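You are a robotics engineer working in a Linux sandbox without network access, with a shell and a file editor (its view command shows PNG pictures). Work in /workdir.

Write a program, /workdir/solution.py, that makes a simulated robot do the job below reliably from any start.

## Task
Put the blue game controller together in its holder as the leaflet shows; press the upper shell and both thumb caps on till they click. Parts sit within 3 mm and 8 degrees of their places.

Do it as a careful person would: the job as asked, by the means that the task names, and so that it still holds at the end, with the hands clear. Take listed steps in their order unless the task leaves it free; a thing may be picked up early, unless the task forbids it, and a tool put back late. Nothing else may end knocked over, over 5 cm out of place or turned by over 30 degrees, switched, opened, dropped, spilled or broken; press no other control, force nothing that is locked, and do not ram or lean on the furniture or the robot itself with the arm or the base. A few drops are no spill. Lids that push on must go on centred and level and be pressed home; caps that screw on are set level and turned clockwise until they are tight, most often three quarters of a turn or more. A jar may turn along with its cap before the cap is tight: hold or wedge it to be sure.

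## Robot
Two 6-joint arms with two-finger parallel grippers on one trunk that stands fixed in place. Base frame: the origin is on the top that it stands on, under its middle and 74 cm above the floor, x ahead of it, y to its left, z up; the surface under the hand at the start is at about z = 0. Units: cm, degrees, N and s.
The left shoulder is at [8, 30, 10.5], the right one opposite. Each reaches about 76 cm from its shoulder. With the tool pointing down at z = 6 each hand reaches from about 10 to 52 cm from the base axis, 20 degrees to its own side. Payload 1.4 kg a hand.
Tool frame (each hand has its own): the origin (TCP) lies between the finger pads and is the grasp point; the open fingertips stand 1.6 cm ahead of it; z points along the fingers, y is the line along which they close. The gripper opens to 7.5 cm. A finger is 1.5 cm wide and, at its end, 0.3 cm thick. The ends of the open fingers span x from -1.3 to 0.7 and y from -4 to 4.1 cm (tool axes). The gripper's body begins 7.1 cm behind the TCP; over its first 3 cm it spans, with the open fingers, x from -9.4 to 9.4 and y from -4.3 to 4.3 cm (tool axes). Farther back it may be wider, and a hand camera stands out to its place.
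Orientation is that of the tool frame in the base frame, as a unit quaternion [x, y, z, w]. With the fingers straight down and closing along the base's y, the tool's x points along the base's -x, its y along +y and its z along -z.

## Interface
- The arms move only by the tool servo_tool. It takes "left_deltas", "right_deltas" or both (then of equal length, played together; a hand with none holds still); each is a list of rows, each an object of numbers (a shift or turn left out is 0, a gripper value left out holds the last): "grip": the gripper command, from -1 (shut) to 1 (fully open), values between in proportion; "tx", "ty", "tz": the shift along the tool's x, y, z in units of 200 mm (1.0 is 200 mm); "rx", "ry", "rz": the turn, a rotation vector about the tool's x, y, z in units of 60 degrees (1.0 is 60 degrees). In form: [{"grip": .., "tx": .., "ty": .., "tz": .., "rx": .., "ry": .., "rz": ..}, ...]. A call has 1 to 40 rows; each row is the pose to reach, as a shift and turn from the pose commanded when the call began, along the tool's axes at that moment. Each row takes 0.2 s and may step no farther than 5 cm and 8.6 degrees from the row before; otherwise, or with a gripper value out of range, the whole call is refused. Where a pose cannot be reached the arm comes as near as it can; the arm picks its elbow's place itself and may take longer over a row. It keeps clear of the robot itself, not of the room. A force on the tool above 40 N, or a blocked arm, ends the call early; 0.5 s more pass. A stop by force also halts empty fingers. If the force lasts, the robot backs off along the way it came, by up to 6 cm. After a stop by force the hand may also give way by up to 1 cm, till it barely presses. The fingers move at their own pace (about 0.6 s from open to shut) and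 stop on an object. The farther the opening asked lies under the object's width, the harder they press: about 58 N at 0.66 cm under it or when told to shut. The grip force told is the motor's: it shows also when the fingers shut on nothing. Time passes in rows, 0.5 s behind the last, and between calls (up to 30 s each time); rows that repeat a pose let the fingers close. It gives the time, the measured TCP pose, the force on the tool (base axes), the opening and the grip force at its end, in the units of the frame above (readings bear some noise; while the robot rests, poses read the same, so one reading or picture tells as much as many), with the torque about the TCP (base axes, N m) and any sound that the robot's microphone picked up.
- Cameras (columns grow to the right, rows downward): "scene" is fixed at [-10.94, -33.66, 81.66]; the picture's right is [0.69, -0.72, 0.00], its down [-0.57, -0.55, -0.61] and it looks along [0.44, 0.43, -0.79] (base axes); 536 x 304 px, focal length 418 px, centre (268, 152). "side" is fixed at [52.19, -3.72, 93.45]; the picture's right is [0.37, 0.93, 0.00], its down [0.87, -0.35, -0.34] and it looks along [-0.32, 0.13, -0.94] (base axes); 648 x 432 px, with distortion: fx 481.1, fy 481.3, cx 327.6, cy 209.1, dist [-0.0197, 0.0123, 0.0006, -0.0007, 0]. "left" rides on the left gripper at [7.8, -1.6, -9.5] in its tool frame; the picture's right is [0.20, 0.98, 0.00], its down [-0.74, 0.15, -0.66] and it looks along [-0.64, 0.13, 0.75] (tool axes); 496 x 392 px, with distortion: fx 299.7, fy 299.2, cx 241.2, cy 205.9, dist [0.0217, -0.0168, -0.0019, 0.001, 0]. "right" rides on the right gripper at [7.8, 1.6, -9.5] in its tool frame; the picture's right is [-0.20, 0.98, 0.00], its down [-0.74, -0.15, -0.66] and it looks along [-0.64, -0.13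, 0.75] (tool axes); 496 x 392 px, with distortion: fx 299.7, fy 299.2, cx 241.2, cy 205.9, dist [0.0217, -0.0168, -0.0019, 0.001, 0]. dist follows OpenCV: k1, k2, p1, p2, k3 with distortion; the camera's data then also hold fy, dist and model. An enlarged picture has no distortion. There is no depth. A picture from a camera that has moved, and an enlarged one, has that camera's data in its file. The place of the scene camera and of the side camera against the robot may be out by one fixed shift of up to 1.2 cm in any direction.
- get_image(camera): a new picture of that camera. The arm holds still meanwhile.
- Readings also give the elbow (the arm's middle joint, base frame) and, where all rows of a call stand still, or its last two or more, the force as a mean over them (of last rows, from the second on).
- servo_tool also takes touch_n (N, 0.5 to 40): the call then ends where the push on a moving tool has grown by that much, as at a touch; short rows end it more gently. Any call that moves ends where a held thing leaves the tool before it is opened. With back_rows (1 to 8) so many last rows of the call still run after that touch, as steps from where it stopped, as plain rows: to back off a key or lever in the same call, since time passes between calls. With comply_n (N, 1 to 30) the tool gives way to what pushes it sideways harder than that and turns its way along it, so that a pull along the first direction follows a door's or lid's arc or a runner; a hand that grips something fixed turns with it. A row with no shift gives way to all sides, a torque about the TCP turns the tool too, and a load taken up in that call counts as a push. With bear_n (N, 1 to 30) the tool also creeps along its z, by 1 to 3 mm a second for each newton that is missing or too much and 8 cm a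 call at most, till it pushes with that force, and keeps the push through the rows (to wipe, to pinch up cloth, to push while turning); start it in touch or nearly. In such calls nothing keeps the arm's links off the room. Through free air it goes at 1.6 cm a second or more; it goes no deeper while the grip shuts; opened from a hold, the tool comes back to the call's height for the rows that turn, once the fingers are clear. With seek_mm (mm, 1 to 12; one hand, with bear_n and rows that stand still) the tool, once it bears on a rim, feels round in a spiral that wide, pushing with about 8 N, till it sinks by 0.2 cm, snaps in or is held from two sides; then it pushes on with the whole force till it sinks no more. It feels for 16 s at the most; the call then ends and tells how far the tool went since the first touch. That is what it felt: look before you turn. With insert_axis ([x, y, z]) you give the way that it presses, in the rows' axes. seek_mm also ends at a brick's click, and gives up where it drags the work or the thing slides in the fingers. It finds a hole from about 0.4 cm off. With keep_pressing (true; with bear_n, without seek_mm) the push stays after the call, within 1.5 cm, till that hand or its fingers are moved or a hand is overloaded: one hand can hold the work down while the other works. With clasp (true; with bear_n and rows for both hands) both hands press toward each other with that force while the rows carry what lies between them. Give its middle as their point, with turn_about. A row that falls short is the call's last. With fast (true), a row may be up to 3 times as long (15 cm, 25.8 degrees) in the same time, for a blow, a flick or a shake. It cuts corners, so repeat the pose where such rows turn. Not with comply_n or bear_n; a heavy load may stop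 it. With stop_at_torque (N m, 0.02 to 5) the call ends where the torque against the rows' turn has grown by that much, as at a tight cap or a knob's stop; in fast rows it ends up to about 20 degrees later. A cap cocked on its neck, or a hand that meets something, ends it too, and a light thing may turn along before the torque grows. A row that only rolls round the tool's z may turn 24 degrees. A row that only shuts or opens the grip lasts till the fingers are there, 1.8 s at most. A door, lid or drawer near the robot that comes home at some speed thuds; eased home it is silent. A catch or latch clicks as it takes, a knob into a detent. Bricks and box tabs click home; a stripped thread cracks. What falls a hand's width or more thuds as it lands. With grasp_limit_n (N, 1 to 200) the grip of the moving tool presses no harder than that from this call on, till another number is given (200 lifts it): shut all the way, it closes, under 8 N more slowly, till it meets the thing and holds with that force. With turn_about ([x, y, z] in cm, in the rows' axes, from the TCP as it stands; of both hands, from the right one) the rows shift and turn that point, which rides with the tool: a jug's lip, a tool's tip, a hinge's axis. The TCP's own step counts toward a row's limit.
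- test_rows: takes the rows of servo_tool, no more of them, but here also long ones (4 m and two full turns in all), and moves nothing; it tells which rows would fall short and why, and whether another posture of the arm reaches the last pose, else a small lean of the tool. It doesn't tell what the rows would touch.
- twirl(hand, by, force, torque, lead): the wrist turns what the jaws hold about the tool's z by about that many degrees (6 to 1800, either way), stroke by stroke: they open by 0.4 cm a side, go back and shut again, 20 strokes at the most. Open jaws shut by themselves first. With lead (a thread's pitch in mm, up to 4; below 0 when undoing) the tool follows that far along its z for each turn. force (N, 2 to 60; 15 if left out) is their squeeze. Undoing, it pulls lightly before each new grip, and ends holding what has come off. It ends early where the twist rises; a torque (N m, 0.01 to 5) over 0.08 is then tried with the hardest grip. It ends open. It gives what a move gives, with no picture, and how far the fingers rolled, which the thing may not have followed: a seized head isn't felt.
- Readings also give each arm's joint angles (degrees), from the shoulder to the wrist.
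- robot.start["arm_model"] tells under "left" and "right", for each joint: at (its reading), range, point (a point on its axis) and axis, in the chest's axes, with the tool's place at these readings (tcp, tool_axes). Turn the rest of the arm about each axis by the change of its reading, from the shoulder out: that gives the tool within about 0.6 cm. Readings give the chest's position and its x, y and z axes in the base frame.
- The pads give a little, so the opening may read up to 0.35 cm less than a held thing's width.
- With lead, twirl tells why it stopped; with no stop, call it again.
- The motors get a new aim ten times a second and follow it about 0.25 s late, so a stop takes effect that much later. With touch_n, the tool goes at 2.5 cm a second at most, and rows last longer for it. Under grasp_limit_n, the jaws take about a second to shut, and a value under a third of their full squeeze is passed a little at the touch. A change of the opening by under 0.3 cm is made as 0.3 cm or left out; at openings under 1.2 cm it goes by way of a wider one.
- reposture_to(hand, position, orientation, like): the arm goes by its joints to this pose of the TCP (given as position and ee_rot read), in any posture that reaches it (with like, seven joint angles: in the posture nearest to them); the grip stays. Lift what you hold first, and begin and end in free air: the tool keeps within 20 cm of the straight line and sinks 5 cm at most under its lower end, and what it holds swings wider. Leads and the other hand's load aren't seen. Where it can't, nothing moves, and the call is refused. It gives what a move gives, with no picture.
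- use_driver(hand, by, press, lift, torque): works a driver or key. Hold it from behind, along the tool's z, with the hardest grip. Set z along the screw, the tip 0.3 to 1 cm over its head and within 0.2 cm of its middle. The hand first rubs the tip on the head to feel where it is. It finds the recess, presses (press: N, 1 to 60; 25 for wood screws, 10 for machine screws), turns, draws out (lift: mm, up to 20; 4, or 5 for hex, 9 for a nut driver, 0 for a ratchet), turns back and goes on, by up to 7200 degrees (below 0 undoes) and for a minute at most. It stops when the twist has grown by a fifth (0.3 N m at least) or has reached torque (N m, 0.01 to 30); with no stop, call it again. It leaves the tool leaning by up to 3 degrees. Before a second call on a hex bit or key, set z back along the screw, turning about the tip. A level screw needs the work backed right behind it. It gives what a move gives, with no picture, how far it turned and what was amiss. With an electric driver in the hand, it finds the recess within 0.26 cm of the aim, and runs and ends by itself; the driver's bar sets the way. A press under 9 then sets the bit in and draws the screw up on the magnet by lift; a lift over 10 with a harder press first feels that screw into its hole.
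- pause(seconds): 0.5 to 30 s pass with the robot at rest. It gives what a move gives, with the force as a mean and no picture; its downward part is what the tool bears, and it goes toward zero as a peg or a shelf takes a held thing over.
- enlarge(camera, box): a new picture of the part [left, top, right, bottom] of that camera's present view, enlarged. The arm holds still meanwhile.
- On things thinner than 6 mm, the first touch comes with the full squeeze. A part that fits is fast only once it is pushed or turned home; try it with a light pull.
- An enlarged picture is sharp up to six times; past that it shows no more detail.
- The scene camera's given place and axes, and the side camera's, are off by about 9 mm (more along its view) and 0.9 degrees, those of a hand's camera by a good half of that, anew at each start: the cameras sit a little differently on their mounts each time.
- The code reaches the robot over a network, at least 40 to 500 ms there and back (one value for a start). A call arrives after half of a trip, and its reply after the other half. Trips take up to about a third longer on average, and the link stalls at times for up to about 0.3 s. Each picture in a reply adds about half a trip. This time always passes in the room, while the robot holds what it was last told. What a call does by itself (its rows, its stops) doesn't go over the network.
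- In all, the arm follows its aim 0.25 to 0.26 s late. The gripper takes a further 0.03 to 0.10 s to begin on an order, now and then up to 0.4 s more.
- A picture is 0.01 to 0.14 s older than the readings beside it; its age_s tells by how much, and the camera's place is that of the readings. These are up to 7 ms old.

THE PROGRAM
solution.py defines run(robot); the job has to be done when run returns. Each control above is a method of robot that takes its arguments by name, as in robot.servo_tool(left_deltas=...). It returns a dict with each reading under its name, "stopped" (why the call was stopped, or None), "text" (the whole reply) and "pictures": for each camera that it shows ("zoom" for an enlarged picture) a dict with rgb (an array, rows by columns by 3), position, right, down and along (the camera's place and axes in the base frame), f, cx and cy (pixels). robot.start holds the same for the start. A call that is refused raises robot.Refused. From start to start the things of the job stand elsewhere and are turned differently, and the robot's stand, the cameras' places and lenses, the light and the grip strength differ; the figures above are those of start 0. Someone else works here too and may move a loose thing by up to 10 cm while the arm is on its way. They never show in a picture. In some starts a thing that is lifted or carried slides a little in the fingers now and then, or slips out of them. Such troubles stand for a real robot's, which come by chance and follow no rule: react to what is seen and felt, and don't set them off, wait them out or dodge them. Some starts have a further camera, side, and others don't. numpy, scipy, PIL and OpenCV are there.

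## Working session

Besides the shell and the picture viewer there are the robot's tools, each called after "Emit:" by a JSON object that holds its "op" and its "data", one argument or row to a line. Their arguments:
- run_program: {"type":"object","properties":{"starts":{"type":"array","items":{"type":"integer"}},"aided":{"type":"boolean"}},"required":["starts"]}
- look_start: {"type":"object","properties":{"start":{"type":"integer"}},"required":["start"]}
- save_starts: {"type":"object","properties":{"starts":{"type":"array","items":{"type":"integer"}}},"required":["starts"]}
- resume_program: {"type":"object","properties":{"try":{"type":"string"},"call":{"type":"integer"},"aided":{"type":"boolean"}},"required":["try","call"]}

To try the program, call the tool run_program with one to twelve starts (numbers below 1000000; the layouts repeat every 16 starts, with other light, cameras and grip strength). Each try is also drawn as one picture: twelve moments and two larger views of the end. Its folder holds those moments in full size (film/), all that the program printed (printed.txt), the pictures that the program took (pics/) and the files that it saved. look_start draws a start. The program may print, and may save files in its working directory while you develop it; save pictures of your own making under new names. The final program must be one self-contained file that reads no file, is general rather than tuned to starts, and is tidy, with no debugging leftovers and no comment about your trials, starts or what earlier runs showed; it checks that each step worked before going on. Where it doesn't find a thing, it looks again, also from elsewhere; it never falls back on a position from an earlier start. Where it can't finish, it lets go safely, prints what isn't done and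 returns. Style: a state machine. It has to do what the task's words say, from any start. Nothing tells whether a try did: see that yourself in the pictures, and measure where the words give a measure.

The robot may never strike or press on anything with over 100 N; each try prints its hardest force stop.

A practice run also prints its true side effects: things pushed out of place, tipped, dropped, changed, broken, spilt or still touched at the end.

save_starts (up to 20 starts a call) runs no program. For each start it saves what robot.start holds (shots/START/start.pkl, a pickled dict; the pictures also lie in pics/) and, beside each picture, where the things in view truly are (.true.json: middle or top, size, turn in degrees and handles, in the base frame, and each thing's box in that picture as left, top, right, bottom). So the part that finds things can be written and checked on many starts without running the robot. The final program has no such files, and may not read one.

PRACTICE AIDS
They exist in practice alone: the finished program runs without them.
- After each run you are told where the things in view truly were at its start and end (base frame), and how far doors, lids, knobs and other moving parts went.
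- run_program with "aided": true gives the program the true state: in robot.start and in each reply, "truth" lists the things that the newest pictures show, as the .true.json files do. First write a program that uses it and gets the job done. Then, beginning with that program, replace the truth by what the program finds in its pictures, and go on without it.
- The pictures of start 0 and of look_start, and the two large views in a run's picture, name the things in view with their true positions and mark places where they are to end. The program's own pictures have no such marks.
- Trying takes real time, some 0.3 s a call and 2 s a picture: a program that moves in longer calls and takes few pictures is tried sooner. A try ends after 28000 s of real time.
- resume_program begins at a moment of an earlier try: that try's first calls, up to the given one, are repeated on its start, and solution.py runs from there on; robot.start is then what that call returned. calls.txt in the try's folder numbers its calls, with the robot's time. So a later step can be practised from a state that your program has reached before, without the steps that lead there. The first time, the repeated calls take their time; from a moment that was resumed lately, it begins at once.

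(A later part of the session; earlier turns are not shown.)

```bash
cd /workdir; grep -H "SAYS" runs/056_*/log.txt | grep -v "snap" | cut -c10-200; n=$(grep -n "STOP" runs/056_start132/log.txt | head -1 | cut -d: -f1); sed -n "$((n-32)),$((n+12))p" runs/056_start132/log.txt | cut -c1-185
```

```text
start128/log.txt:[467 887s]   SAYS ['stopped in row 5 (right hand): the held thing left the tool; the commanded pose is now the measured one']
start131/log.txt:[9 21s]   SAYS ['head pan, tilt: [28.7, 49.3]']
start131/log.txt:[10 22s]   SAYS ['head pan, tilt: [28.7, 49.3]']
start131/log.txt:[12 29s]   SAYS ['head pan, tilt: [28.7, 49.3]']
start131/log.txt:[22 126s]   SAYS ['head pan, tilt: [28.7, 49.3]']
start131/log.txt:[23 126s]   SAYS ['head pan, tilt: [28.7, 49.3]']
start131/log.txt:[30 175s]   SAYS ['head pan, tilt: [28.7, 49.3]']
start131/log.txt:[31 175s]   SAYS ['head pan, tilt: [28.7, 49.3]']
start131/log.txt:[38 229s]   SAYS ['head pan, tilt: [28.7, 49.3]']
start131/log.txt:[39 230s]   SAYS ['head pan, tilt: [28.7, 49.3]']
start131/log.txt:[45 254s]   SAYS ['head pan, tilt: [28.7, 49.3]']
start131/log.txt:[46 254s]   SAYS ['head pan, tilt: [28.7, 49.3]']
start131/log.txt:[49 275s]   SAYS ['head pan, tilt: [28.7, 49.3]']
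start131/log.txt:[50 275s]   SAYS ['head pan, tilt: [28.7, 49.3]']
start131/log.txt:[52 283s]   SAYS ['head pan, tilt: [28.7, 49.3]']
start131/log.txt:[53 283s]   SAYS ['head pan, tilt: [28.7, 49.3]']
start131/log.txt:[55 297s]   SAYS ['head pan, tilt: [28.7, 49.3]']
start131/log.txt:[56 297s]   SAYS ['head pan, tilt: [28.7, 49.3]']
start131/log.txt:[58 309s]   SAYS ['head pan, tilt: [28.7, 49.3]']
start131/log.txt:[59 309s]   SAYS ['head pan, tilt: [28.7, 49.3]']
start131/log.txt:[60 311s]   SAYS ['head pan, tilt: [28.7, 49.3]']
start131/log.txt:[61 311s]   SAYS ['head pan, tilt: [28.7, 49.3]']
start131/log.txt:[65 322s]   SAYS ['head pan, tilt: [28.7, 49.3]']
start131/log.txt:[66 323s]   SAYS ['head pan, tilt: [28.7, 49.3]']
start131/log.txt:[67 325s]   SAYS ['head pan, tilt: [28.7, 49.3]']
start131/log.txt:[68 326s]   SAYS ['head pan, tilt: [28.7, 49.3]']
start131/log.txt:[72 334s]   SAYS ['head pan, tilt: [28.7, 49.3]']
start131/log.txt:[74 336s]   SAYS ['head pan, tilt: [28.7, 49.3]']
start131/log.txt:[76 339s]   SAYS ['head pan, tilt: [28.7, 49.3]']
start131/log.txt:[78 341s]   SAYS ['head pan, tilt: [28.7, 49.3]']
start131/log.txt:[79 341s]   SAYS ['head pan, tilt: [28.7, 49.3]']
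start131/log.txt:[80 342s]   SAYS ['head pan, tilt: [28.7, 49.3]']
start131/log.txt:[81 342s]   SAYS ['head pan, tilt: [28.7, 49.3]']
start131/log.txt:[82 343s]   SAYS ['head pan, tilt: [28.7, 49.3]']
start131/log.txt:[84 346s]   SAYS ['head pan, tilt: [28.7, 49.3]']
start131/log.txt:[85 348s]   SAYS ['head pan, tilt: [28.7, 49.3]']
start131/log.txt:[86 349s]   SAYS ['head pan, tilt: [28.7, 49.3]']
start131/log.txt:[89 355s]   SAYS ['head pan, tilt: [28.7, 49.3]']
start131/log.txt:[90 355s]   SAYS ['head pan, tilt: [28.7, 49.3]']
start131/log.txt:[93 361s]   SAYS ['head pan, tilt: [28.7, 49.3]']
start131/log.txt:[96 368s]   SAYS ['head pan, tilt: [28.7, 49.3]']
start131/log.txt:[97 370s]   SAYS ['head pan, tilt: [28.7, 49.3]']
start131/log.txt:[100 375s]   SAYS ['head pan, tilt: [28.7, 49.3]']
start131/log.txt:[101 377s]   SAYS ['head pan, tilt: [28.7, 49.3]']
start131/log.txt:[104 384s]   SAYS ['head pan, tilt: [28.7, 49.3]']
start131/log.txt:[105 386s]   SAYS ['head pan, tilt: [28.7, 49.3]']
start131/log.txt:[108 396s]   SAYS ['head pan, tilt: [28.7, 49.3]']
start131/log.txt:[109 398s]   SAYS ['head pan, tilt: [28.7, 49.3]']
start131/log.txt:[110 401s]   SAYS ['head pan, tilt: [28.7, 49.3]']
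start131/log.txt:[111 402s]   SAYS ['head pan, tilt: [28.7, 49.3]']
start131/log.txt:[114 405s]   SAYS ['head pan, tilt: [28.7, 49.3]']
start131/log.txt:[115 406s]   SAYS ['head pan, tilt: [28.7, 49.3]']
start131/log.txt:[116 407s]   SAYS ['head pan, tilt: [28.7, 49.3]']
start131/log.txt:[117 408s]   SAYS ['head pan, tilt: [28.7, 49.3]']
start131/log.txt:[118 409s]   SAYS ['head pan, tilt: [28.7, 49.3]']
start131/log.txt:[119 409s]   SAYS ['head pan, tilt: [28.7, 49.3]']
start131/log.txt:[120 411s]   SAYS ['head pan, tilt: [28.7, 49.3]']
start131/log.txt:[121 411s]   SAYS ['head pan, tilt: [28.7, 49.3]']
start131/log.txt:[122 412s]   SAYS ['head pan, tilt: [28.7, 49.3]']
start131/log.txt:[125 417s]   SAYS ['head pan, tilt: [28.7, 49.3]']
start131/log.txt:[126 417s]   SAYS ['head pan, tilt: [28.7, 49.3]']
start131/log.txt:[130 421s]   SAYS ['head pan, tilt: [28.7, 49.3]']
start131/log.txt:[132 423s]   SAYS ['head pan, tilt: [28.7, 49.3]']
start131/log.txt:[134 426s]   SAYS ['head pan, tilt: [28.7, 49.3]']
start131/log.txt:[136 428s]   SAYS ['head pan, tilt: [28.7, 49.3]']
start131/log.txt:[137 429s]   SAYS ['head pan, tilt: [28.7, 49.3]']
start131/log.txt:[138 430s]   SAYS ['head pan, tilt: [28.7, 49.3]']
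start131/log.txt:[139 430s]   SAYS ['head pan, tilt: [28.7, 49.3]']
start131/log.txt:[140 431s]   SAYS ['head pan, tilt: [28.7, 49.3]']
start131/log.txt:[142 434s]   SAYS ['head pan, tilt: [28.7, 49.3]']
start131/log.txt:[143 436s]   SAYS ['head pan, tilt: [28.7, 49.3]']
start131/log.txt:[144 438s]   SAYS ['head pan, tilt: [28.7, 49.3]']
start131/log.txt:[147 443s]   SAYS ['head pan, tilt: [28.7, 49.3]']
start131/log.txt:[148 444s]   SAYS ['head pan, tilt: [28.7, 49.3]']
start131/log.txt:[151 450s]   SAYS ['head pan, tilt: [28.7, 49.3]']
start131/log.txt:[154 454s]   SAYS ['head pan, tilt: [28.7, 49.3]']
start131/log.txt:[155 456s]   SAYS ['head pan, tilt: [28.7, 49.3]']
start131/log.txt:[158 461s]   SAYS ['head pan, tilt: [28.7, 49.3]']
start131/log.txt:[159 462s]   SAYS ['head pan, tilt: [28.7, 49.3]']
start131/log.txt:[160 463s]   SAYS ['head pan, tilt: [28.7, 49.3]']
start131/log.txt:[161 463s]   SAYS ['head pan, tilt: [28.7, 49.3]']
start131/log.txt:[162 464s]   SAYS ['head pan, tilt: [28.7, 49.3]']
start131/log.txt:[165 468s]   SAYS ['head pan, tilt: [28.7, 49.3]']
start131/log.txt:[168 482s]   SAYS ['head pan, tilt: [28.7, 49.3]']
start131/log.txt:[169 482s]   SAYS ['head pan, tilt: [28.7, 49.3]']
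start131/log.txt:[172 496s]   SAYS ['head pan, tilt: [28.7, 49.3]']
start131/log.txt:[173 497s]   SAYS ['head pan, tilt: [28.7, 49.3]']
start131/log.txt:[179 522s]   SAYS ['head pan, tilt: [28.7, 49.3]']
start131/log.txt:[180 523s]   SAYS ['head pan, tilt: [28.7, 49.3]']
start131/log.txt:[184 529s]   SAYS ['head pan, tilt: [28.7, 49.3]']
start131/log.txt:[186 531s]   SAYS ['head pan, tilt: [28.7, 49.3]']
start131/log.txt:[188 532s]   SAYS ['head pan, tilt: [28.7, 49.3]']
start131/log.txt:[190 534s]   SAYS ['head pan, tilt: [28.7, 49.3]']
start131/log.txt:[191 535s]   SAYS ['head pan, tilt: [28.7, 49.3]']
start131/log.txt:[193 538s]   SAYS ['head pan, tilt: [28.7, 49.3]']
start131/log.txt:[194 541s]   SAYS ['head pan, tilt: [28.7, 49.3]']
start131/log.txt:[195 542s]   SAYS ['head pan, tilt: [28.7, 49.3]']
start131/log.txt:[198 552s]   SAYS ['head pan, tilt: [28.7, 49.3]']
start131/log.txt:[199 552s]   SAYS ['head pan, tilt: [28.7, 49.3]']
start131/log.txt:[202 558s]   SAYS ['head pan, tilt: [28.7, 49.3]']
start131/log.txt:[205 565s]   SAYS ['head pan, tilt: [28.7, 49.3]']
start131/log.txt:[208 570s]   SAYS ['head pan, tilt: [28.7, 49.3]']
start131/log.txt:[209 572s]   SAYS ['head pan, tilt: [28.7, 49.3]']
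start131/log.txt:[212 580s]   SAYS ['head pan, tilt: [28.7, 49.3]']
start131/log.txt:[213 582s]   SAYS ['head pan, tilt: [28.7, 49.3]']
start131/log.txt:[216 594s]   SAYS ['head pan, tilt: [28.7, 49.3]']
start131/log.txt:[217 595s]   SAYS ['head pan, tilt: [28.7, 49.3]']
start131/log.txt:[218 596s]   SAYS ['head pan, tilt: [28.7, 49.3]']
start131/log.txt:[219 597s]   SAYS ['head pan, tilt: [28.7, 49.3]']
start131/log.txt:[220 597s]   SAYS ['head pan, tilt: [28.7, 49.3]']
start131/log.txt:[223 606s]   SAYS ['head pan, tilt: [28.7, 49.3]']
start131/log.txt:[224 607s]   SAYS ['head pan, tilt: [28.7, 49.3]']
start131/log.txt:[228 616s]   SAYS ['head pan, tilt: [28.7, 49.3]']
start131/log.txt:[230 618s]   SAYS ['head pan, tilt: [28.7, 49.3]']
start131/log.txt:[232 620s]   SAYS ['head pan, tilt: [28.7, 49.3]']
start131/log.txt:[234 622s]   SAYS ['head pan, tilt: [28.7, 49.3]']
start131/log.txt:[235 623s]   SAYS ['head pan, tilt: [28.7, 49.3]']
start131/log.txt:[236 623s]   SAYS ['head pan, tilt: [28.7, 49.3]']
start131/log.txt:[237 624s]   SAYS ['head pan, tilt: [28.7, 49.3]']
start131/log.txt:[239 627s]   SAYS ['head pan, tilt: [28.7, 49.3]']
start131/log.txt:[240 629s]   SAYS ['head pan, tilt: [28.7, 49.3]']
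start131/log.txt:[241 630s]   SAYS ['head pan, tilt: [28.7, 49.3]']
start131/log.txt:[244 637s]   SAYS ['head pan, tilt: [28.7, 49.3]']
start131/log.txt:[245 638s]   SAYS ['head pan, tilt: [28.7, 49.3]']
start131/log.txt:[248 646s]   SAYS ['head pan, tilt: [28.7, 49.3]']
start131/log.txt:[251 653s]   SAYS ['head pan, tilt: [28.7, 49.3]']
start131/log.txt:[254 658s]   SAYS ['head pan, tilt: [28.7, 49.3]']
start131/log.txt:[255 660s]   SAYS ['head pan, tilt: [28.7, 49.3]']
start131/log.txt:[258 667s]   SAYS ['head pan, tilt: [28.7, 49.3]']
start131/log.txt:[259 669s]   SAYS ['head pan, tilt: [28.7, 49.3]']
start131/log.txt:[260 669s]   SAYS ['head pan, tilt: [28.7, 49.3]']
start131/log.txt:[261 670s]   SAYS ['head pan, tilt: [28.7, 49.3]']
start131/log.txt:[262 670s]   SAYS ['head pan, tilt: [28.7, 49.3]']
start131/log.txt:[265 678s]   SAYS ['head pan, tilt: [28.7, 49.3]']
start131/log.txt:[266 679s]   SAYS ['head pan, tilt: [28.7, 49.3]']
start131/log.txt:[270 688s]   SAYS ['head pan, tilt: [28.7, 49.3]']
start131/log.txt:[272 691s]   SAYS ['head pan, tilt: [28.7, 49.3]']
start131/log.txt:[274 693s]   SAYS ['head pan, tilt: [28.7, 49.3]']
start131/log.txt:[276 695s]   SAYS ['head pan, tilt: [28.7, 49.3]']
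start131/log.txt:[277 696s]   SAYS ['head pan, tilt: [28.7, 49.3]']
start131/log.txt:[278 696s]   SAYS ['head pan, tilt: [28.7, 49.3]']
start131/log.txt:[279 697s]   SAYS ['head pan, tilt: [28.7, 49.3]']
start131/log.txt:[280 699s]   SAYS ['head pan, tilt: [28.7, 49.3]']
start131/log.txt:[282 703s]   SAYS ['head pan, tilt: [28.7, 49.3]']
start131/log.txt:[283 706s]   SAYS ['head pan, tilt: [28.7, 49.3]']
start131/log.txt:[284 707s]   SAYS ['head pan, tilt: [28.7, 49.3]']
start131/log.txt:[287 712s]   SAYS ['head pan, tilt: [28.7, 49.3]']
start131/log.txt:[288 713s]   SAYS ['head pan, tilt: [28.7, 49.3]']
start131/log.txt:[291 720s]   SAYS ['head pan, tilt: [28.7, 49.3]']
start131/log.txt:[294 725s]   SAYS ['head pan, tilt: [28.7, 49.3]']
start131/log.txt:[295 726s]   SAYS ['head pan, tilt: [28.7, 49.3]']
start131/log.txt:[298 735s]   SAYS ['head pan, tilt: [28.7, 49.3]']
start131/log.txt:[299 736s]   SAYS ['head pan, tilt: [28.7, 49.3]']
start131/log.txt:[300 736s]   SAYS ['head pan, tilt: [28.7, 49.3]']
start131/log.txt:[301 737s]   SAYS ['head pan, tilt: [28.7, 49.3]']
start131/log.txt:[302 738s]   SAYS ['head pan, tilt: [28.7, 49.3]']
start131/log.txt:[305 746s]   SAYS ['head pan, tilt: [28.7, 49.3]']
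start131/log.txt:[306 746s]   SAYS ['head pan, tilt: [28.7, 49.3]']
start131/log.txt:[310 752s]   SAYS ['head pan, tilt: [28.7, 49.3]']
start131/log.txt:[312 754s]   SAYS ['head pan, tilt: [28.7, 49.3]']
start131/log.txt:[314 756s]   SAYS ['head pan, tilt: [28.7, 49.3]']
start131/log.txt:[316 758s]   SAYS ['head pan, tilt: [28.7, 49.3]']
start131/log.txt:[317 760s]   SAYS ['head pan, tilt: [28.7, 49.3]']
start131/log.txt:[319 762s]   SAYS ['head pan, tilt: [28.7, 49.3]']
start131/log.txt:[320 764s]   SAYS ['head pan, tilt: [28.7, 49.3]']
start131/log.txt:[321 765s]   SAYS ['head pan, tilt: [28.7, 49.3]']
start131/log.txt:[324 772s]   SAYS ['head pan, tilt: [28.7, 49.3]']
start131/log.txt:[325 773s]   SAYS ['head pan, tilt: [28.7, 49.3]']
start131/log.txt:[328 777s]   SAYS ['head pan, tilt: [28.7, 49.3]']
start131/log.txt:[331 781s]   SAYS ['head pan, tilt: [28.7, 49.3]']
start131/log.txt:[334 786s]   SAYS ['head pan, tilt: [28.7, 49.3]']
start131/log.txt:[337 793s]   SAYS ['head pan, tilt: [28.7, 49.3]']
start131/log.txt:[338 794s]   SAYS ['head pan, tilt: [28.7, 49.3]']
start131/log.txt:[341 800s]   SAYS ['head pan, tilt: [28.7, 49.3]']
start131/log.txt:[342 802s]   SAYS ['head pan, tilt: [28.7, 49.3]']
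start131/log.txt:[345 812s]   SAYS ['head pan, tilt: [28.7, 49.3]']
start131/log.txt:[346 813s]   SAYS ['head pan, tilt: [28.7, 49.3]']
start131/log.txt:[347 814s]   SAYS ['head pan, tilt: [28.7, 49.3]']
start131/log.txt:[348 815s]   SAYS ['head pan, tilt: [28.7, 49.3]']
start131/log.txt:[349 815s]   SAYS ['head pan, tilt: [28.7, 49.3]']
start131/log.txt:[352 820s]   SAYS ['head pan, tilt: [28.7, 49.3]']
start131/log.txt:[353 821s]   SAYS ['head pan, tilt: [28.7, 49.3]']
start131/log.txt:[357 829s]   SAYS ['head pan, tilt: [28.7, 49.3]']
start131/log.txt:[359 831s]   SAYS ['head pan, tilt: [28.7, 49.3]']
start131/log.txt:[361 833s]   SAYS ['head pan, tilt: [28.7, 49.3]']
start131/log.txt:[363 835s]   SAYS ['head pan, tilt: [28.7, 49.3]']
start131/log.txt:[364 836s]   SAYS ['head pan, tilt: [28.7, 49.3]']
start131/log.txt:[366 839s]   SAYS ['head pan, tilt: [28.7, 49.3]']
start131/log.txt:[367 841s]   SAYS ['head pan, tilt: [28.7, 49.3]']
start131/log.txt:[368 842s]   SAYS ['head pan, tilt: [28.7, 49.3]']
start131/log.txt:[371 848s]   SAYS ['head pan, tilt: [28.7, 49.3]']
start131/log.txt:[372 849s]   SAYS ['head pan, tilt: [28.7, 49.3]']
start131/log.txt:[375 855s]   SAYS ['head pan, tilt: [28.7, 49.3]']
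start131/log.txt:[378 862s]   SAYS ['head pan, tilt: [28.7, 49.3]']
start131/log.txt:[379 864s]   SAYS ['head pan, tilt: [28.7, 49.3]']
start131/log.txt:[382 871s]   SAYS ['head pan, tilt: [28.7, 49.3]']
start131/log.txt:[383 873s]   SAYS ['head pan, tilt: [28.7, 49.3]']
start131/log.txt:[386 881s]   SAYS ['head pan, tilt: [28.7, 49.3]']
start131/log.txt:[387 882s]   SAYS ['head pan, tilt: [28.7, 49.3]']
start131/log.txt:[390 889s]   SAYS ['head pan, tilt: [28.7, 49.3]']
start131/log.txt:[391 891s]   SAYS ['head pan, tilt: [28.7, 49.3]']
start131/log.txt:[394 904s]   SAYS ['head pan, tilt: [28.7, 49.3]']
start131/log.txt:[395 906s]   SAYS ['head pan, tilt: [28.7, 49.3]']
start131/log.txt:[396 906s]   SAYS ['head pan, tilt: [28.7, 49.3]']
start131/log.txt:[397 907s]   SAYS ['head pan, tilt: [28.7, 49.3]']
start131/log.txt:[398 908s]   SAYS ['head pan, tilt: [28.7, 49.3]']
start131/log.txt:[401 913s]   SAYS ['head pan, tilt: [28.7, 49.3]']
start131/log.txt:[402 913s]   SAYS ['head pan, tilt: [28.7, 49.3]']
start131/log.txt:[403 914s]   SAYS ['head pan, tilt: [28.7, 49.3]']
start131/log.txt:[404 915s]   SAYS ['head pan, tilt: [28.7, 49.3]']
start131/log.txt:[408 920s]   SAYS ['head pan, tilt: [28.7, 49.3]']
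start131/log.txt:[410 921s]   SAYS ['head pan, tilt: [28.7, 49.3]']
start131/log.txt:[412 922s]   SAYS ['head pan, tilt: [28.7, 49.3]']
start131/log.txt:[414 924s]   SAYS ['head pan, tilt: [28.7, 49.3]']
start131/log.txt:[415 924s]   SAYS ['head pan, tilt: [28.7, 49.3]']
start131/log.txt:[416 924s]   SAYS ['head pan, tilt: [28.7, 49.3]']
start131/log.txt:[417 925s]   SAYS ['head pan, tilt: [28.7, 49.3]']
start131/log.txt:[418 926s]   SAYS ['head pan, tilt: [28.7, 49.3]']
start131/log.txt:[420 929s]   SAYS ['head pan, tilt: [28.7, 49.3]']
start131/log.txt:[421 933s]   SAYS ['head pan, tilt: [28.7, 49.3]']
start131/log.txt:[422 934s]   SAYS ['head pan, tilt: [28.7, 49.3]']
< truncated lines 222-224 >
...1/log.txt:[427 938s]   SAYS ['head pan, tilt: [28.7, 49.3]']
start131/log.txt:[428 940s]   SAYS ['head pan, tilt: [28.7, 49.3]']
start131/log.txt:[429 941s]   SAYS ['head pan, tilt: [28.7, 49.3]']
start131/log.txt:[430 941s]   SAYS ['head pan, tilt: [28.7, 49.3]']
start131/log.txt:[431 942s]   SAYS ['head pan, tilt: [28.7, 49.3]']
start131/log.txt:[432 943s]   SAYS ['head pan, tilt: [28.7, 49.3]']
start131/log.txt:[433 944s]   SAYS ['head pan, tilt: [28.7, 49.3]']
start131/log.txt:[434 945s]   SAYS ['head pan, tilt: [28.7, 49.3]']
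start131/log.txt:[435 945s]   SAYS ['head pan, tilt: [28.7, 49.3]']
start131/log.txt:[439 953s]   SAYS ['head pan, tilt: [28.7, 49.3]']
start131/log.txt:[441 954s]   SAYS ['head pan, tilt: [28.7, 49.3]']
start131/log.txt:[443 956s]   SAYS ['head pan, tilt: [28.7, 49.3]']
start131/log.txt:[445 958s]   SAYS ['head pan, tilt: [28.7, 49.3]']
start131/log.txt:[446 958s]   SAYS ['head pan, tilt: [28.7, 49.3]']
start131/log.txt:[447 959s]   SAYS ['head pan, tilt: [28.7, 49.3]']
start131/log.txt:[448 959s]   SAYS ['head pan, tilt: [28.7, 49.3]']
start131/log.txt:[449 960s]   SAYS ['head pan, tilt: [28.7, 49.3]']
start131/log.txt:[451 963s]   SAYS ['head pan, tilt: [28.7, 49.3]']
start131/log.txt:[452 966s]   SAYS ['head pan, tilt: [28.7, 49.3]']
start131/log.txt:[453 967s]   SAYS ['head pan, tilt: [28.7, 49.3]']
start131/log.txt:[456 977s]   SAYS ['head pan, tilt: [28.7, 49.3]']
start131/log.txt:[457 978s]   SAYS ['head pan, tilt: [28.7, 49.3]']
start131/log.txt:[460 992s]   SAYS ['head pan, tilt: [28.7, 49.3]']
start131/log.txt:[463 1004s]   SAYS ['head pan, tilt: [28.7, 49.3]']
start131/log.txt:[464 1006s]   SAYS ['head pan, tilt: [28.7, 49.3]']
start131/log.txt:[467 1022s]   SAYS ['head pan, tilt: [28.7, 49.3]']
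start131/log.txt:[468 1023s]   SAYS ['head pan, tilt: [28.7, 49.3]']
start131/log.txt:[469 1024s]   SAYS ['head pan, tilt: [28.7, 49.3]']
start131/log.txt:[470 1024s]   SAYS ['head pan, tilt: [28.7, 49.3]']
start131/log.txt:[471 1025s]   SAYS ['head pan, tilt: [28.7, 49.3]']
start131/log.txt:[474 1036s]   SAYS ['head pan, tilt: [28.7, 49.3]']
start131/log.txt:[475 1037s]   SAYS ['head pan, tilt: [28.7, 49.3]']
start131/log.txt:[476 1037s]   SAYS ['head pan, tilt: [28.7, 49.3]']
start131/log.txt:[479 1045s]   SAYS ['head pan, tilt: [28.7, 49.3]']
start131/log.txt:[480 1046s]   SAYS ['head pan, tilt: [28.7, 49.3]']
start131/log.txt:[481 1047s]   SAYS ['head pan, tilt: [28.7, 49.3]']
start131/log.txt:[482 1048s]   SAYS ['head pan, tilt: [28.7, 49.3]']
start131/log.txt:[483 1050s]   SAYS ['head pan, tilt: [28.7, 49.3]']
start131/log.txt:[484 1052s]   SAYS ['head pan, tilt: [28.7, 49.3]']
start131/log.txt:[485 1055s]   SAYS ['head pan, tilt: [28.7, 49.3]']
start131/log.txt:[486 1058s]   SAYS ['head pan, tilt: [28.7, 49.3]']
start131/log.txt:[487 1062s]   SAYS ['head pan, tilt: [28.7, 49.3]']
start131/log.txt:[488 1065s]   SAYS ['head pan, tilt: [28.7, 49.3]']
start131/log.txt:[490 1072s]   SAYS ['head pan, tilt: [28.7, 49.3]']
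start131/log.txt:[491 1074s]   SAYS ['head pan, tilt: [28.7, 49.3]']
start131/log.txt:[492 1074s]   SAYS ['head pan, tilt: [28.7, 49.3]']
start131/log.txt:[495 1083s]   SAYS ['head pan, tilt: [28.7, 49.3]']
start131/log.txt:[496 1084s]   SAYS ['head pan, tilt: [28.7, 49.3]']
start131/log.txt:[500 1088s]   SAYS ['head pan, tilt: [28.7, 49.3]']
start131/log.txt:[502 1090s]   SAYS ['head pan, tilt: [28.7, 49.3]']
start131/log.txt:[504 1092s]   SAYS ['head pan, tilt: [28.7, 49.3]']
start131/log.txt:[506 1094s]   SAYS ['head pan, tilt: [28.7, 49.3]']
start131/log.txt:[507 1096s]   SAYS ['head pan, tilt: [28.7, 49.3]']
start131/log.txt:[509 1099s]   SAYS ['head pan, tilt: [28.7, 49.3]']
start131/log.txt:[510 1102s]   SAYS ['head pan, tilt: [28.7, 49.3]']
start131/log.txt:[511 1102s]   SAYS ['head pan, tilt: [28.7, 49.3]']
start131/log.txt:[514 1109s]   SAYS ['head pan, tilt: [28.7, 49.3]']
start131/log.txt:[515 1110s]   SAYS ['head pan, tilt: [28.7, 49.3]']
start131/log.txt:[518 1116s]   SAYS ['head pan, tilt: [28.7, 49.3]']
start131/log.txt:[521 1123s]   SAYS ['head pan, tilt: [28.7, 49.3]']
start131/log.txt:[522 1124s]   SAYS ['head pan, tilt: [28.7, 49.3]']
start131/log.txt:[525 1132s]   SAYS ['head pan, tilt: [28.7, 49.3]']
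start131/log.txt:[526 1134s]   SAYS ['head pan, tilt: [28.7, 49.3]']
start131/log.txt:[529 1140s]   SAYS ['head pan, tilt: [28.7, 49.3]']
start131/log.txt:[530 1141s]   SAYS ['head pan, tilt: [28.7, 49.3]']
start131/log.txt:[533 1148s]   SAYS ['head pan, tilt: [28.7, 49.3]']
start131/log.txt:[534 1150s]   SAYS ['head pan, tilt: [28.7, 49.3]']
start131/log.txt:[537 1156s]   SAYS ['head pan, tilt: [28.7, 49.3]']
start131/log.txt:[538 1157s]   SAYS ['head pan, tilt: [28.7, 49.3]']
start131/log.txt:[539 1158s]   SAYS ['head pan, tilt: [28.7, 49.3]']
start131/log.txt:[540 1158s]   SAYS ['head pan, tilt: [28.7, 49.3]']
start131/log.txt:[541 1159s]   SAYS ['head pan, tilt: [28.7, 49.3]']
start131/log.txt:[544 1164s]   SAYS ['head pan, tilt: [28.7, 49.3]']
start131/log.txt:[545 1164s]   SAYS ['head pan, tilt: [28.7, 49.3]']
start131/log.txt:[546 1165s]   SAYS ['head pan, tilt: [28.7, 49.3]']
start131/log.txt:[547 1165s]   SAYS ['head pan, tilt: [28.7, 49.3]']
start131/log.txt:[548 1166s]   SAYS ['head pan, tilt: [28.7, 49.3]']
start131/log.txt:[549 1166s]   SAYS ['head pan, tilt: [28.7, 49.3]']
start131/log.txt:[550 1168s]   SAYS ['head pan, tilt: [28.7, 49.3]']
start131/log.txt:[551 1170s]   SAYS ['head pan, tilt: [28.7, 49.3]']
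start131/log.txt:[552 1172s]   SAYS ['head pan, tilt: [28.7, 49.3]']
start131/log.txt:[553 1173s]   SAYS ['head pan, tilt: [28.7, 49.3]']
start131/log.txt:[554 1175s]   SAYS ['head pan, tilt: [28.7, 49.3]']
start131/log.txt:[555 1177s]   SAYS ['head pan, tilt: [28.7, 49.3]']
start131/log.txt:[557 1181s]   SAYS ['head pan, tilt: [28.7, 49.3]']
start131/log.txt:[558 1182s]   SAYS ['head pan, tilt: [28.7, 49.3]']
start131/log.txt:[559 1183s]   SAYS ['head pan, tilt: [28.7, 49.3]']
start131/log.txt:[562 1187s]   SAYS ['head pan, tilt: [28.7, 49.3]']
start131/log.txt:[563 1188s]   SAYS ['head pan, tilt: [28.7, 49.3]']
start131/log.txt:[567 1190s]   SAYS ['head pan, tilt: [28.7, 49.3]']
start131/log.txt:[569 1191s]   SAYS ['head pan, tilt: [28.7, 49.3]']
start131/log.txt:[571 1192s]   SAYS ['head pan, tilt: [28.7, 49.3]']
start131/log.txt:[573 1194s]   SAYS ['head pan, tilt: [28.7, 49.3]']
start131/log.txt:[574 1195s]   SAYS ['head pan, tilt: [28.7, 49.3]']
start131/log.txt:[576 1197s]   SAYS ['head pan, tilt: [28.7, 49.3]']
start131/log.txt:[577 1198s]   SAYS ['head pan, tilt: [28.7, 49.3]']
start131/log.txt:[578 1199s]   SAYS ['head pan, tilt: [28.7, 49.3]']
start131/log.txt:[581 1205s]   SAYS ['head pan, tilt: [28.7, 49.3]']
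start131/log.txt:[582 1205s]   SAYS ['head pan, tilt: [28.7, 49.3]']
start131/log.txt:[585 1210s]   SAYS ['head pan, tilt: [28.7, 49.3]']
start131/log.txt:[588 1216s]   SAYS ['head pan, tilt: [28.7, 49.3]']
start131/log.txt:[589 1218s]   SAYS ['head pan, tilt: [28.7, 49.3]']
start131/log.txt:[592 1224s]   SAYS ['head pan, tilt: [28.7, 49.3]']
start131/log.txt:[593 1225s]   SAYS ['head pan, tilt: [28.7, 49.3]']
start131/log.txt:[596 1232s]   SAYS ['head pan, tilt: [28.7, 49.3]']
start131/log.txt:[597 1233s]   SAYS ['head pan, tilt: [28.7, 49.3]']
start131/log.txt:[598 1234s]   SAYS ['head pan, tilt: [28.7, 49.3]']
start131/log.txt:[599 1234s]   SAYS ['head pan, tilt: [28.7, 49.3]']
start131/log.txt:[600 1235s]   SAYS ['head pan, tilt: [28.7, 49.3]']
start131/log.txt:[603 1240s]   SAYS ['head pan, tilt: [28.7, 49.3]']
start131/log.txt:[604 1240s]   SAYS ['head pan, tilt: [28.7, 49.3]']
start131/log.txt:[605 1240s]   SAYS ['head pan, tilt: [28.7, 49.3]']
start131/log.txt:[606 1241s]   SAYS ['head pan, tilt: [28.7, 49.3]']
start131/log.txt:[607 1241s]   SAYS ['head pan, tilt: [28.7, 49.3]']
start131/log.txt:[608 1243s]   SAYS ['head pan, tilt: [28.7, 49.3]']
start131/log.txt:[609 1244s]   SAYS ['head pan, tilt: [28.7, 49.3]']
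start131/log.txt:[610 1246s]   SAYS ['head pan, tilt: [28.7, 49.3]']
start131/log.txt:[611 1248s]   SAYS ['head pan, tilt: [28.7, 49.3]']
start131/log.txt:[612 1250s]   SAYS ['head pan, tilt: [28.7, 49.3]']
start131/log.txt:[613 1252s]   SAYS ['head pan, tilt: [28.7, 49.3]']
start131/log.txt:[614 1254s]   SAYS ['head pan, tilt: [28.7, 49.3]']
start131/log.txt:[615 1256s]   SAYS ['head pan, tilt: [28.7, 49.3]']
start131/log.txt:[616 1258s]   SAYS ['head pan, tilt: [28.7, 49.3]']
start131/log.txt:[618 1265s]   SAYS ['head pan, tilt: [28.7, 49.3]']
start131/log.txt:[619 1266s]   SAYS ['head pan, tilt: [28.7, 49.3]']
start131/log.txt:[620 1266s]   SAYS ['head pan, tilt: [28.7, 49.3]']
start131/log.txt:[623 1270s]   SAYS ['head pan, tilt: [28.7, 49.3]']
start131/log.txt:[624 1271s]   SAYS ['head pan, tilt: [28.7, 49.3]']
start131/log.txt:[625 1271s]   SAYS ['head pan, tilt: [28.7, 49.3]']
start131/log.txt:[628 1277s]   SAYS ['head pan, tilt: [28.7, 49.3]']
start131/log.txt:[629 1277s]   SAYS ['head pan, tilt: [28.7, 49.3]']
start132/log.txt:[283 914s]   SAYS ['stopped in row 2 (left hand): the force on the tool passed its limit at 40 N (the readings are from after the stop); the commanded pose is now the measure
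start134/log.txt:[268 576s]   SAYS ['stopped in row 4 (left hand): the held thing left the tool; the commanded pose is now the measured one']
[219 736s]    #136 sight_holder assembly score 0.68 n 355 at [36.13 11.79 -1.21] yaw -89.8 tilt 0.3 moved [ 0.51 -0.08 -1.21  0.21 -0.2   0.06] 
[220 739s]    #138 locate battery score 0.25 n 374 at [37.94 31.55 -0.23] yaw -2.6 tilt 0.7 moved [ 0.1   0.04 -0.23 -0.08 -0.7  -2.62] left
[224 754s]    #141 locate battery score 0.18 n 310 at [41.26  1.95 -0.12] yaw 9.9 tilt 0.2 moved [-0.02 -0.17 -0.12  0.2  -0.05 -5.14] left
[225 763s]    #142 locate battery score 0.09 n 519 at [39.12 -3.56 -0.2 ] yaw 37.4 tilt 1.6 moved [ 0.29 -0.05 -0.2   1.54 -0.41 -0.1 ] left
[230 778s]    #144 sight_holder assembly score 0.66 n 305 at [36.77 12.52  0.28] yaw -90.0 tilt 0.0 moved [ 0.05 -0.35  0.28  0.03 -0.01 -0.11] 
[231 783s]    #146 locate battery score 0.27 n 444 at [49.32 -6.34 -0.09] yaw 91.2 tilt 1.6 moved [ 0.04  0.2  -0.09  1.54  0.25  1.21] right
[236 796s]    #148 sight_holder assembly score 0.70 n 783 at [37.16 12.33  0.25] yaw -91.1 tilt 1.0 moved [ 0.09 -0.01  0.25 -0.17 -1.   -1.21] 
[242 811s]    #152 locate battery score 0.25 n 409 at [ 26.15 -52.95   0.37] yaw 89.4 tilt 4.3 moved [-0.17  0.2   0.37 -0.36  4.24 -0.62] right
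[250 835s]    #156 sight_holder assembly score 0.64 n 723 at [37.3  13.35 -0.72] yaw -88.4 tilt 0.6 moved [ 0.46  0.02 -0.72  0.19  0.56  1.44] 
[251 842s]    #158 locate battery score 0.22 n 440 at [35.53 31.7   0.12] yaw -3.1 tilt 1.2 moved [-0.12 -0.03  0.12 -1.02 -0.61 -3.11] left
[252 844s]    #160 sight_holder assembly score 0.78 n 151 at [36.86 12.34  0.36] yaw -89.5 tilt 0.2 moved [-0.12 -0.24  0.36 -0.13 -0.21  0.37] 
[253 849s]    #162 locate battery score 0.18 n 158 at [ 26.11 -18.41   0.03] yaw 168.4 tilt 0.1 moved [-0.06 -0.11  0.03  0.08 -0.07  3.45] scene
[254 856s]    #163 locate battery score 0.35 n 220 at [35.75 32.29 -0.37] yaw 176.5 tilt 0.9 moved [ 0.2   0.32 -0.37 -0.94 -0.01  3.98] scene
[255 860s]    #164 locate battery score 0.24 n 259 at [49.29 -2.15 -0.05] yaw 89.8 tilt 0.3 moved [-0.02 -0.02 -0.05 -0.09  0.26 -0.16] scene
[256 863s]    #165 sight_holder assembly score 0.73 n 288 at [37.04 12.4   0.27] yaw -89.8 tilt 0.3 moved [ 0.05 -0.18  0.27 -0.23 -0.14  0.12] 
[257 867s]    #167 locate battery score 0.17 n 211 at [-6.58 41.97 -0.27] yaw 139.5 tilt 2.2 moved [-0.14  0.2  -0.27 -2.06 -0.84 -3.04] side
[258 870s]    #168 locate battery score 0.26 n 336 at [34.98 31.69  0.38] yaw -1.9 tilt 1.5 moved [ 0.16 -0.31  0.38 -1.09  1.01 -1.89] side
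[259 877s]    #169 locate battery score 0.33 n 422 at [49.04 -6.13 -0.84] yaw 90.0 tilt 0.4 moved [-0.11  0.41 -0.84  0.43  0.05  0.03] side
[260 880s]    #170 locate battery score 0.19 n 296 at [54.49 33.95 -0.04] yaw 90.9 tilt 0.1 moved [ 0.14 -0.29 -0.04  0.11  0.01  0.88] side
[260 880s] == plan battery (t 0)
[260 881s]   move left board cost 1.1 (90, 2.4, [0.0, -0.8]) open 4.0 tool yaw -93 tilt 0 from [36.68 31.56  0.  ] tilt 0 spot (array([17.5,  0. ]), -150, 0)  
[260 881s] == approach battery (t 0)
[263 892s]    #171 locate board score 0.68 n 595 at [36.68 31.08  2.35] yaw 176.1 tilt 1.1 moved [-0.33  1.22  1.62 15.94 -1.54  1.94] left
[264 895s]   move left board cost -1.4 (90, 2.4, [0.0, -0.8]) open 4.0 tool yaw -94 tilt 1 from [36.67 31.32  2.35] tilt 1 spot (array([17.5,  0. ]), 180, 0)  AT
[265 896s] == come_down battery (t 0)
[267 898s]    #173 come_down board score 0.69 n 768 at [36.64 31.17  2.34] yaw 176.0 tilt 1.0 moved [-0.03 -0.14 -0.01  0.11 -0.05 -0.11] 
[269 900s]    #174 come_down board score 0.67 n 753 at [36.67 31.25  2.35] yaw 176.1 tilt 1.1 moved [ 0.03  0.07  0.01 -0.02  0.11  0.12] 
[271 902s]    #175 come_down board score 0.62 n 714 at [36.75 31.19  2.33] yaw 176.2 tilt 0.9 moved [ 0.08 -0.06 -0.02 -0.15 -0.31  0.05] 
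[275 904s] == grasp battery (t 500)
[277 907s]    #176 fit_held board score 0.62 n 667 at [36.77 31.3   2.34] yaw 176.1 tilt 0.8 moved [ 0.03  0.11  0.01  0.17  0.06 -0.13] 
[278 908s] == set_aside battery (t 504)
[282 913s]    #178 fit_held board score 0.67 n 655 at [17.46  0.    5.51] yaw -180.0 tilt 0.1 moved [-0.    0.    0.    0.17  0.   -0.02] 
[283 914s]   STOP stopped in row 2 (left hand): the force on the tool passed its limit at 40 N (the readings are from after the stop); the commanded pose is now the measured one
[283 914s]   SAYS ['stopped in row 2 (left hand): the force on the tool passed its limit at 40 N (the readings are from after the stop); the commanded pose is now the measured one']
[283 914s] PRINT battery: stopped in row 2 (left hand): the force on the tool passed its limit at 40 N (the readings are from after the stop); the commanded pose is now the measured one
[283 914s] == recover battery (t 511)
[285 916s] == set_aside battery (t 514)
[289 919s]    #180 fit_held board score 0.65 n 666 at [17.45  0.12  5.59] yaw -179.9 tilt 1.2 moved [-0.01 -0.01 -0.01 -0.75  0.82  0.1 ] 
[296 926s] == plan battery (t 526)
[296 926s] == search battery (t 526)
[299 933s]    #182 locate battery score 0.28 n 376 at [17.33 -1.57 -0.88] yaw 90.5 tilt 0.5 moved [ 0.1  -0.48 -0.88 -0.49  0.07  0.51] left
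[300 941s]    #183 locate battery score 0.14 n 272 at [39.55 -4.73 -0.15] yaw 152.2 tilt 0.8 moved [ 0.25 -0.11 -0.15  0.53  0.62  2.19] left
[303 953s]    #185 sight_holder assembly score 0.67 n 464 at [39.51 12.56  1.13] yaw -89.8 tilt 0.8 moved [-1.45  0.41  1.13 -0.71 -0.26  3.11] 
[304 958s]    #187 locate battery score 0.21 n 467 at [11.35  0.74 -0.02] yaw 2.0 tilt 1.2 moved [-0.11  0.11 -0.02  0.78 -0.89  1.95] left
[305 965s]    #188 locate battery score 0.23 n 440 at [14.91 -0.4  -0.42] yaw 2.5 tilt 1.9 moved [ 0.16 -0.33 -0.42  1.88 -0.39 -4.97] left
```

```bash
cd /workdir; wc -l src/*.py; ls runs | tail -20
```

```text
    80 src/a_head.py
   109 src/b_mesh.py
   119 src/c_models.py
   269 src/d_fit.py
   268 src/e_arm.py
   179 src/f_room.py
   151 src/g_parts.py
   338 src/h_bench.py
   184 src/i_plan.py
   568 src/j_job.py
  2265 total
052_start122
052_start124
052_start125
052_start126
052_start127
053_start122
054_start126
055_start122
056_start128
056_start129
056_start130
056_start131
056_start132
056_start133
056_start134
056_start135
056_start136
056_start137
056_start138
056_start139
```

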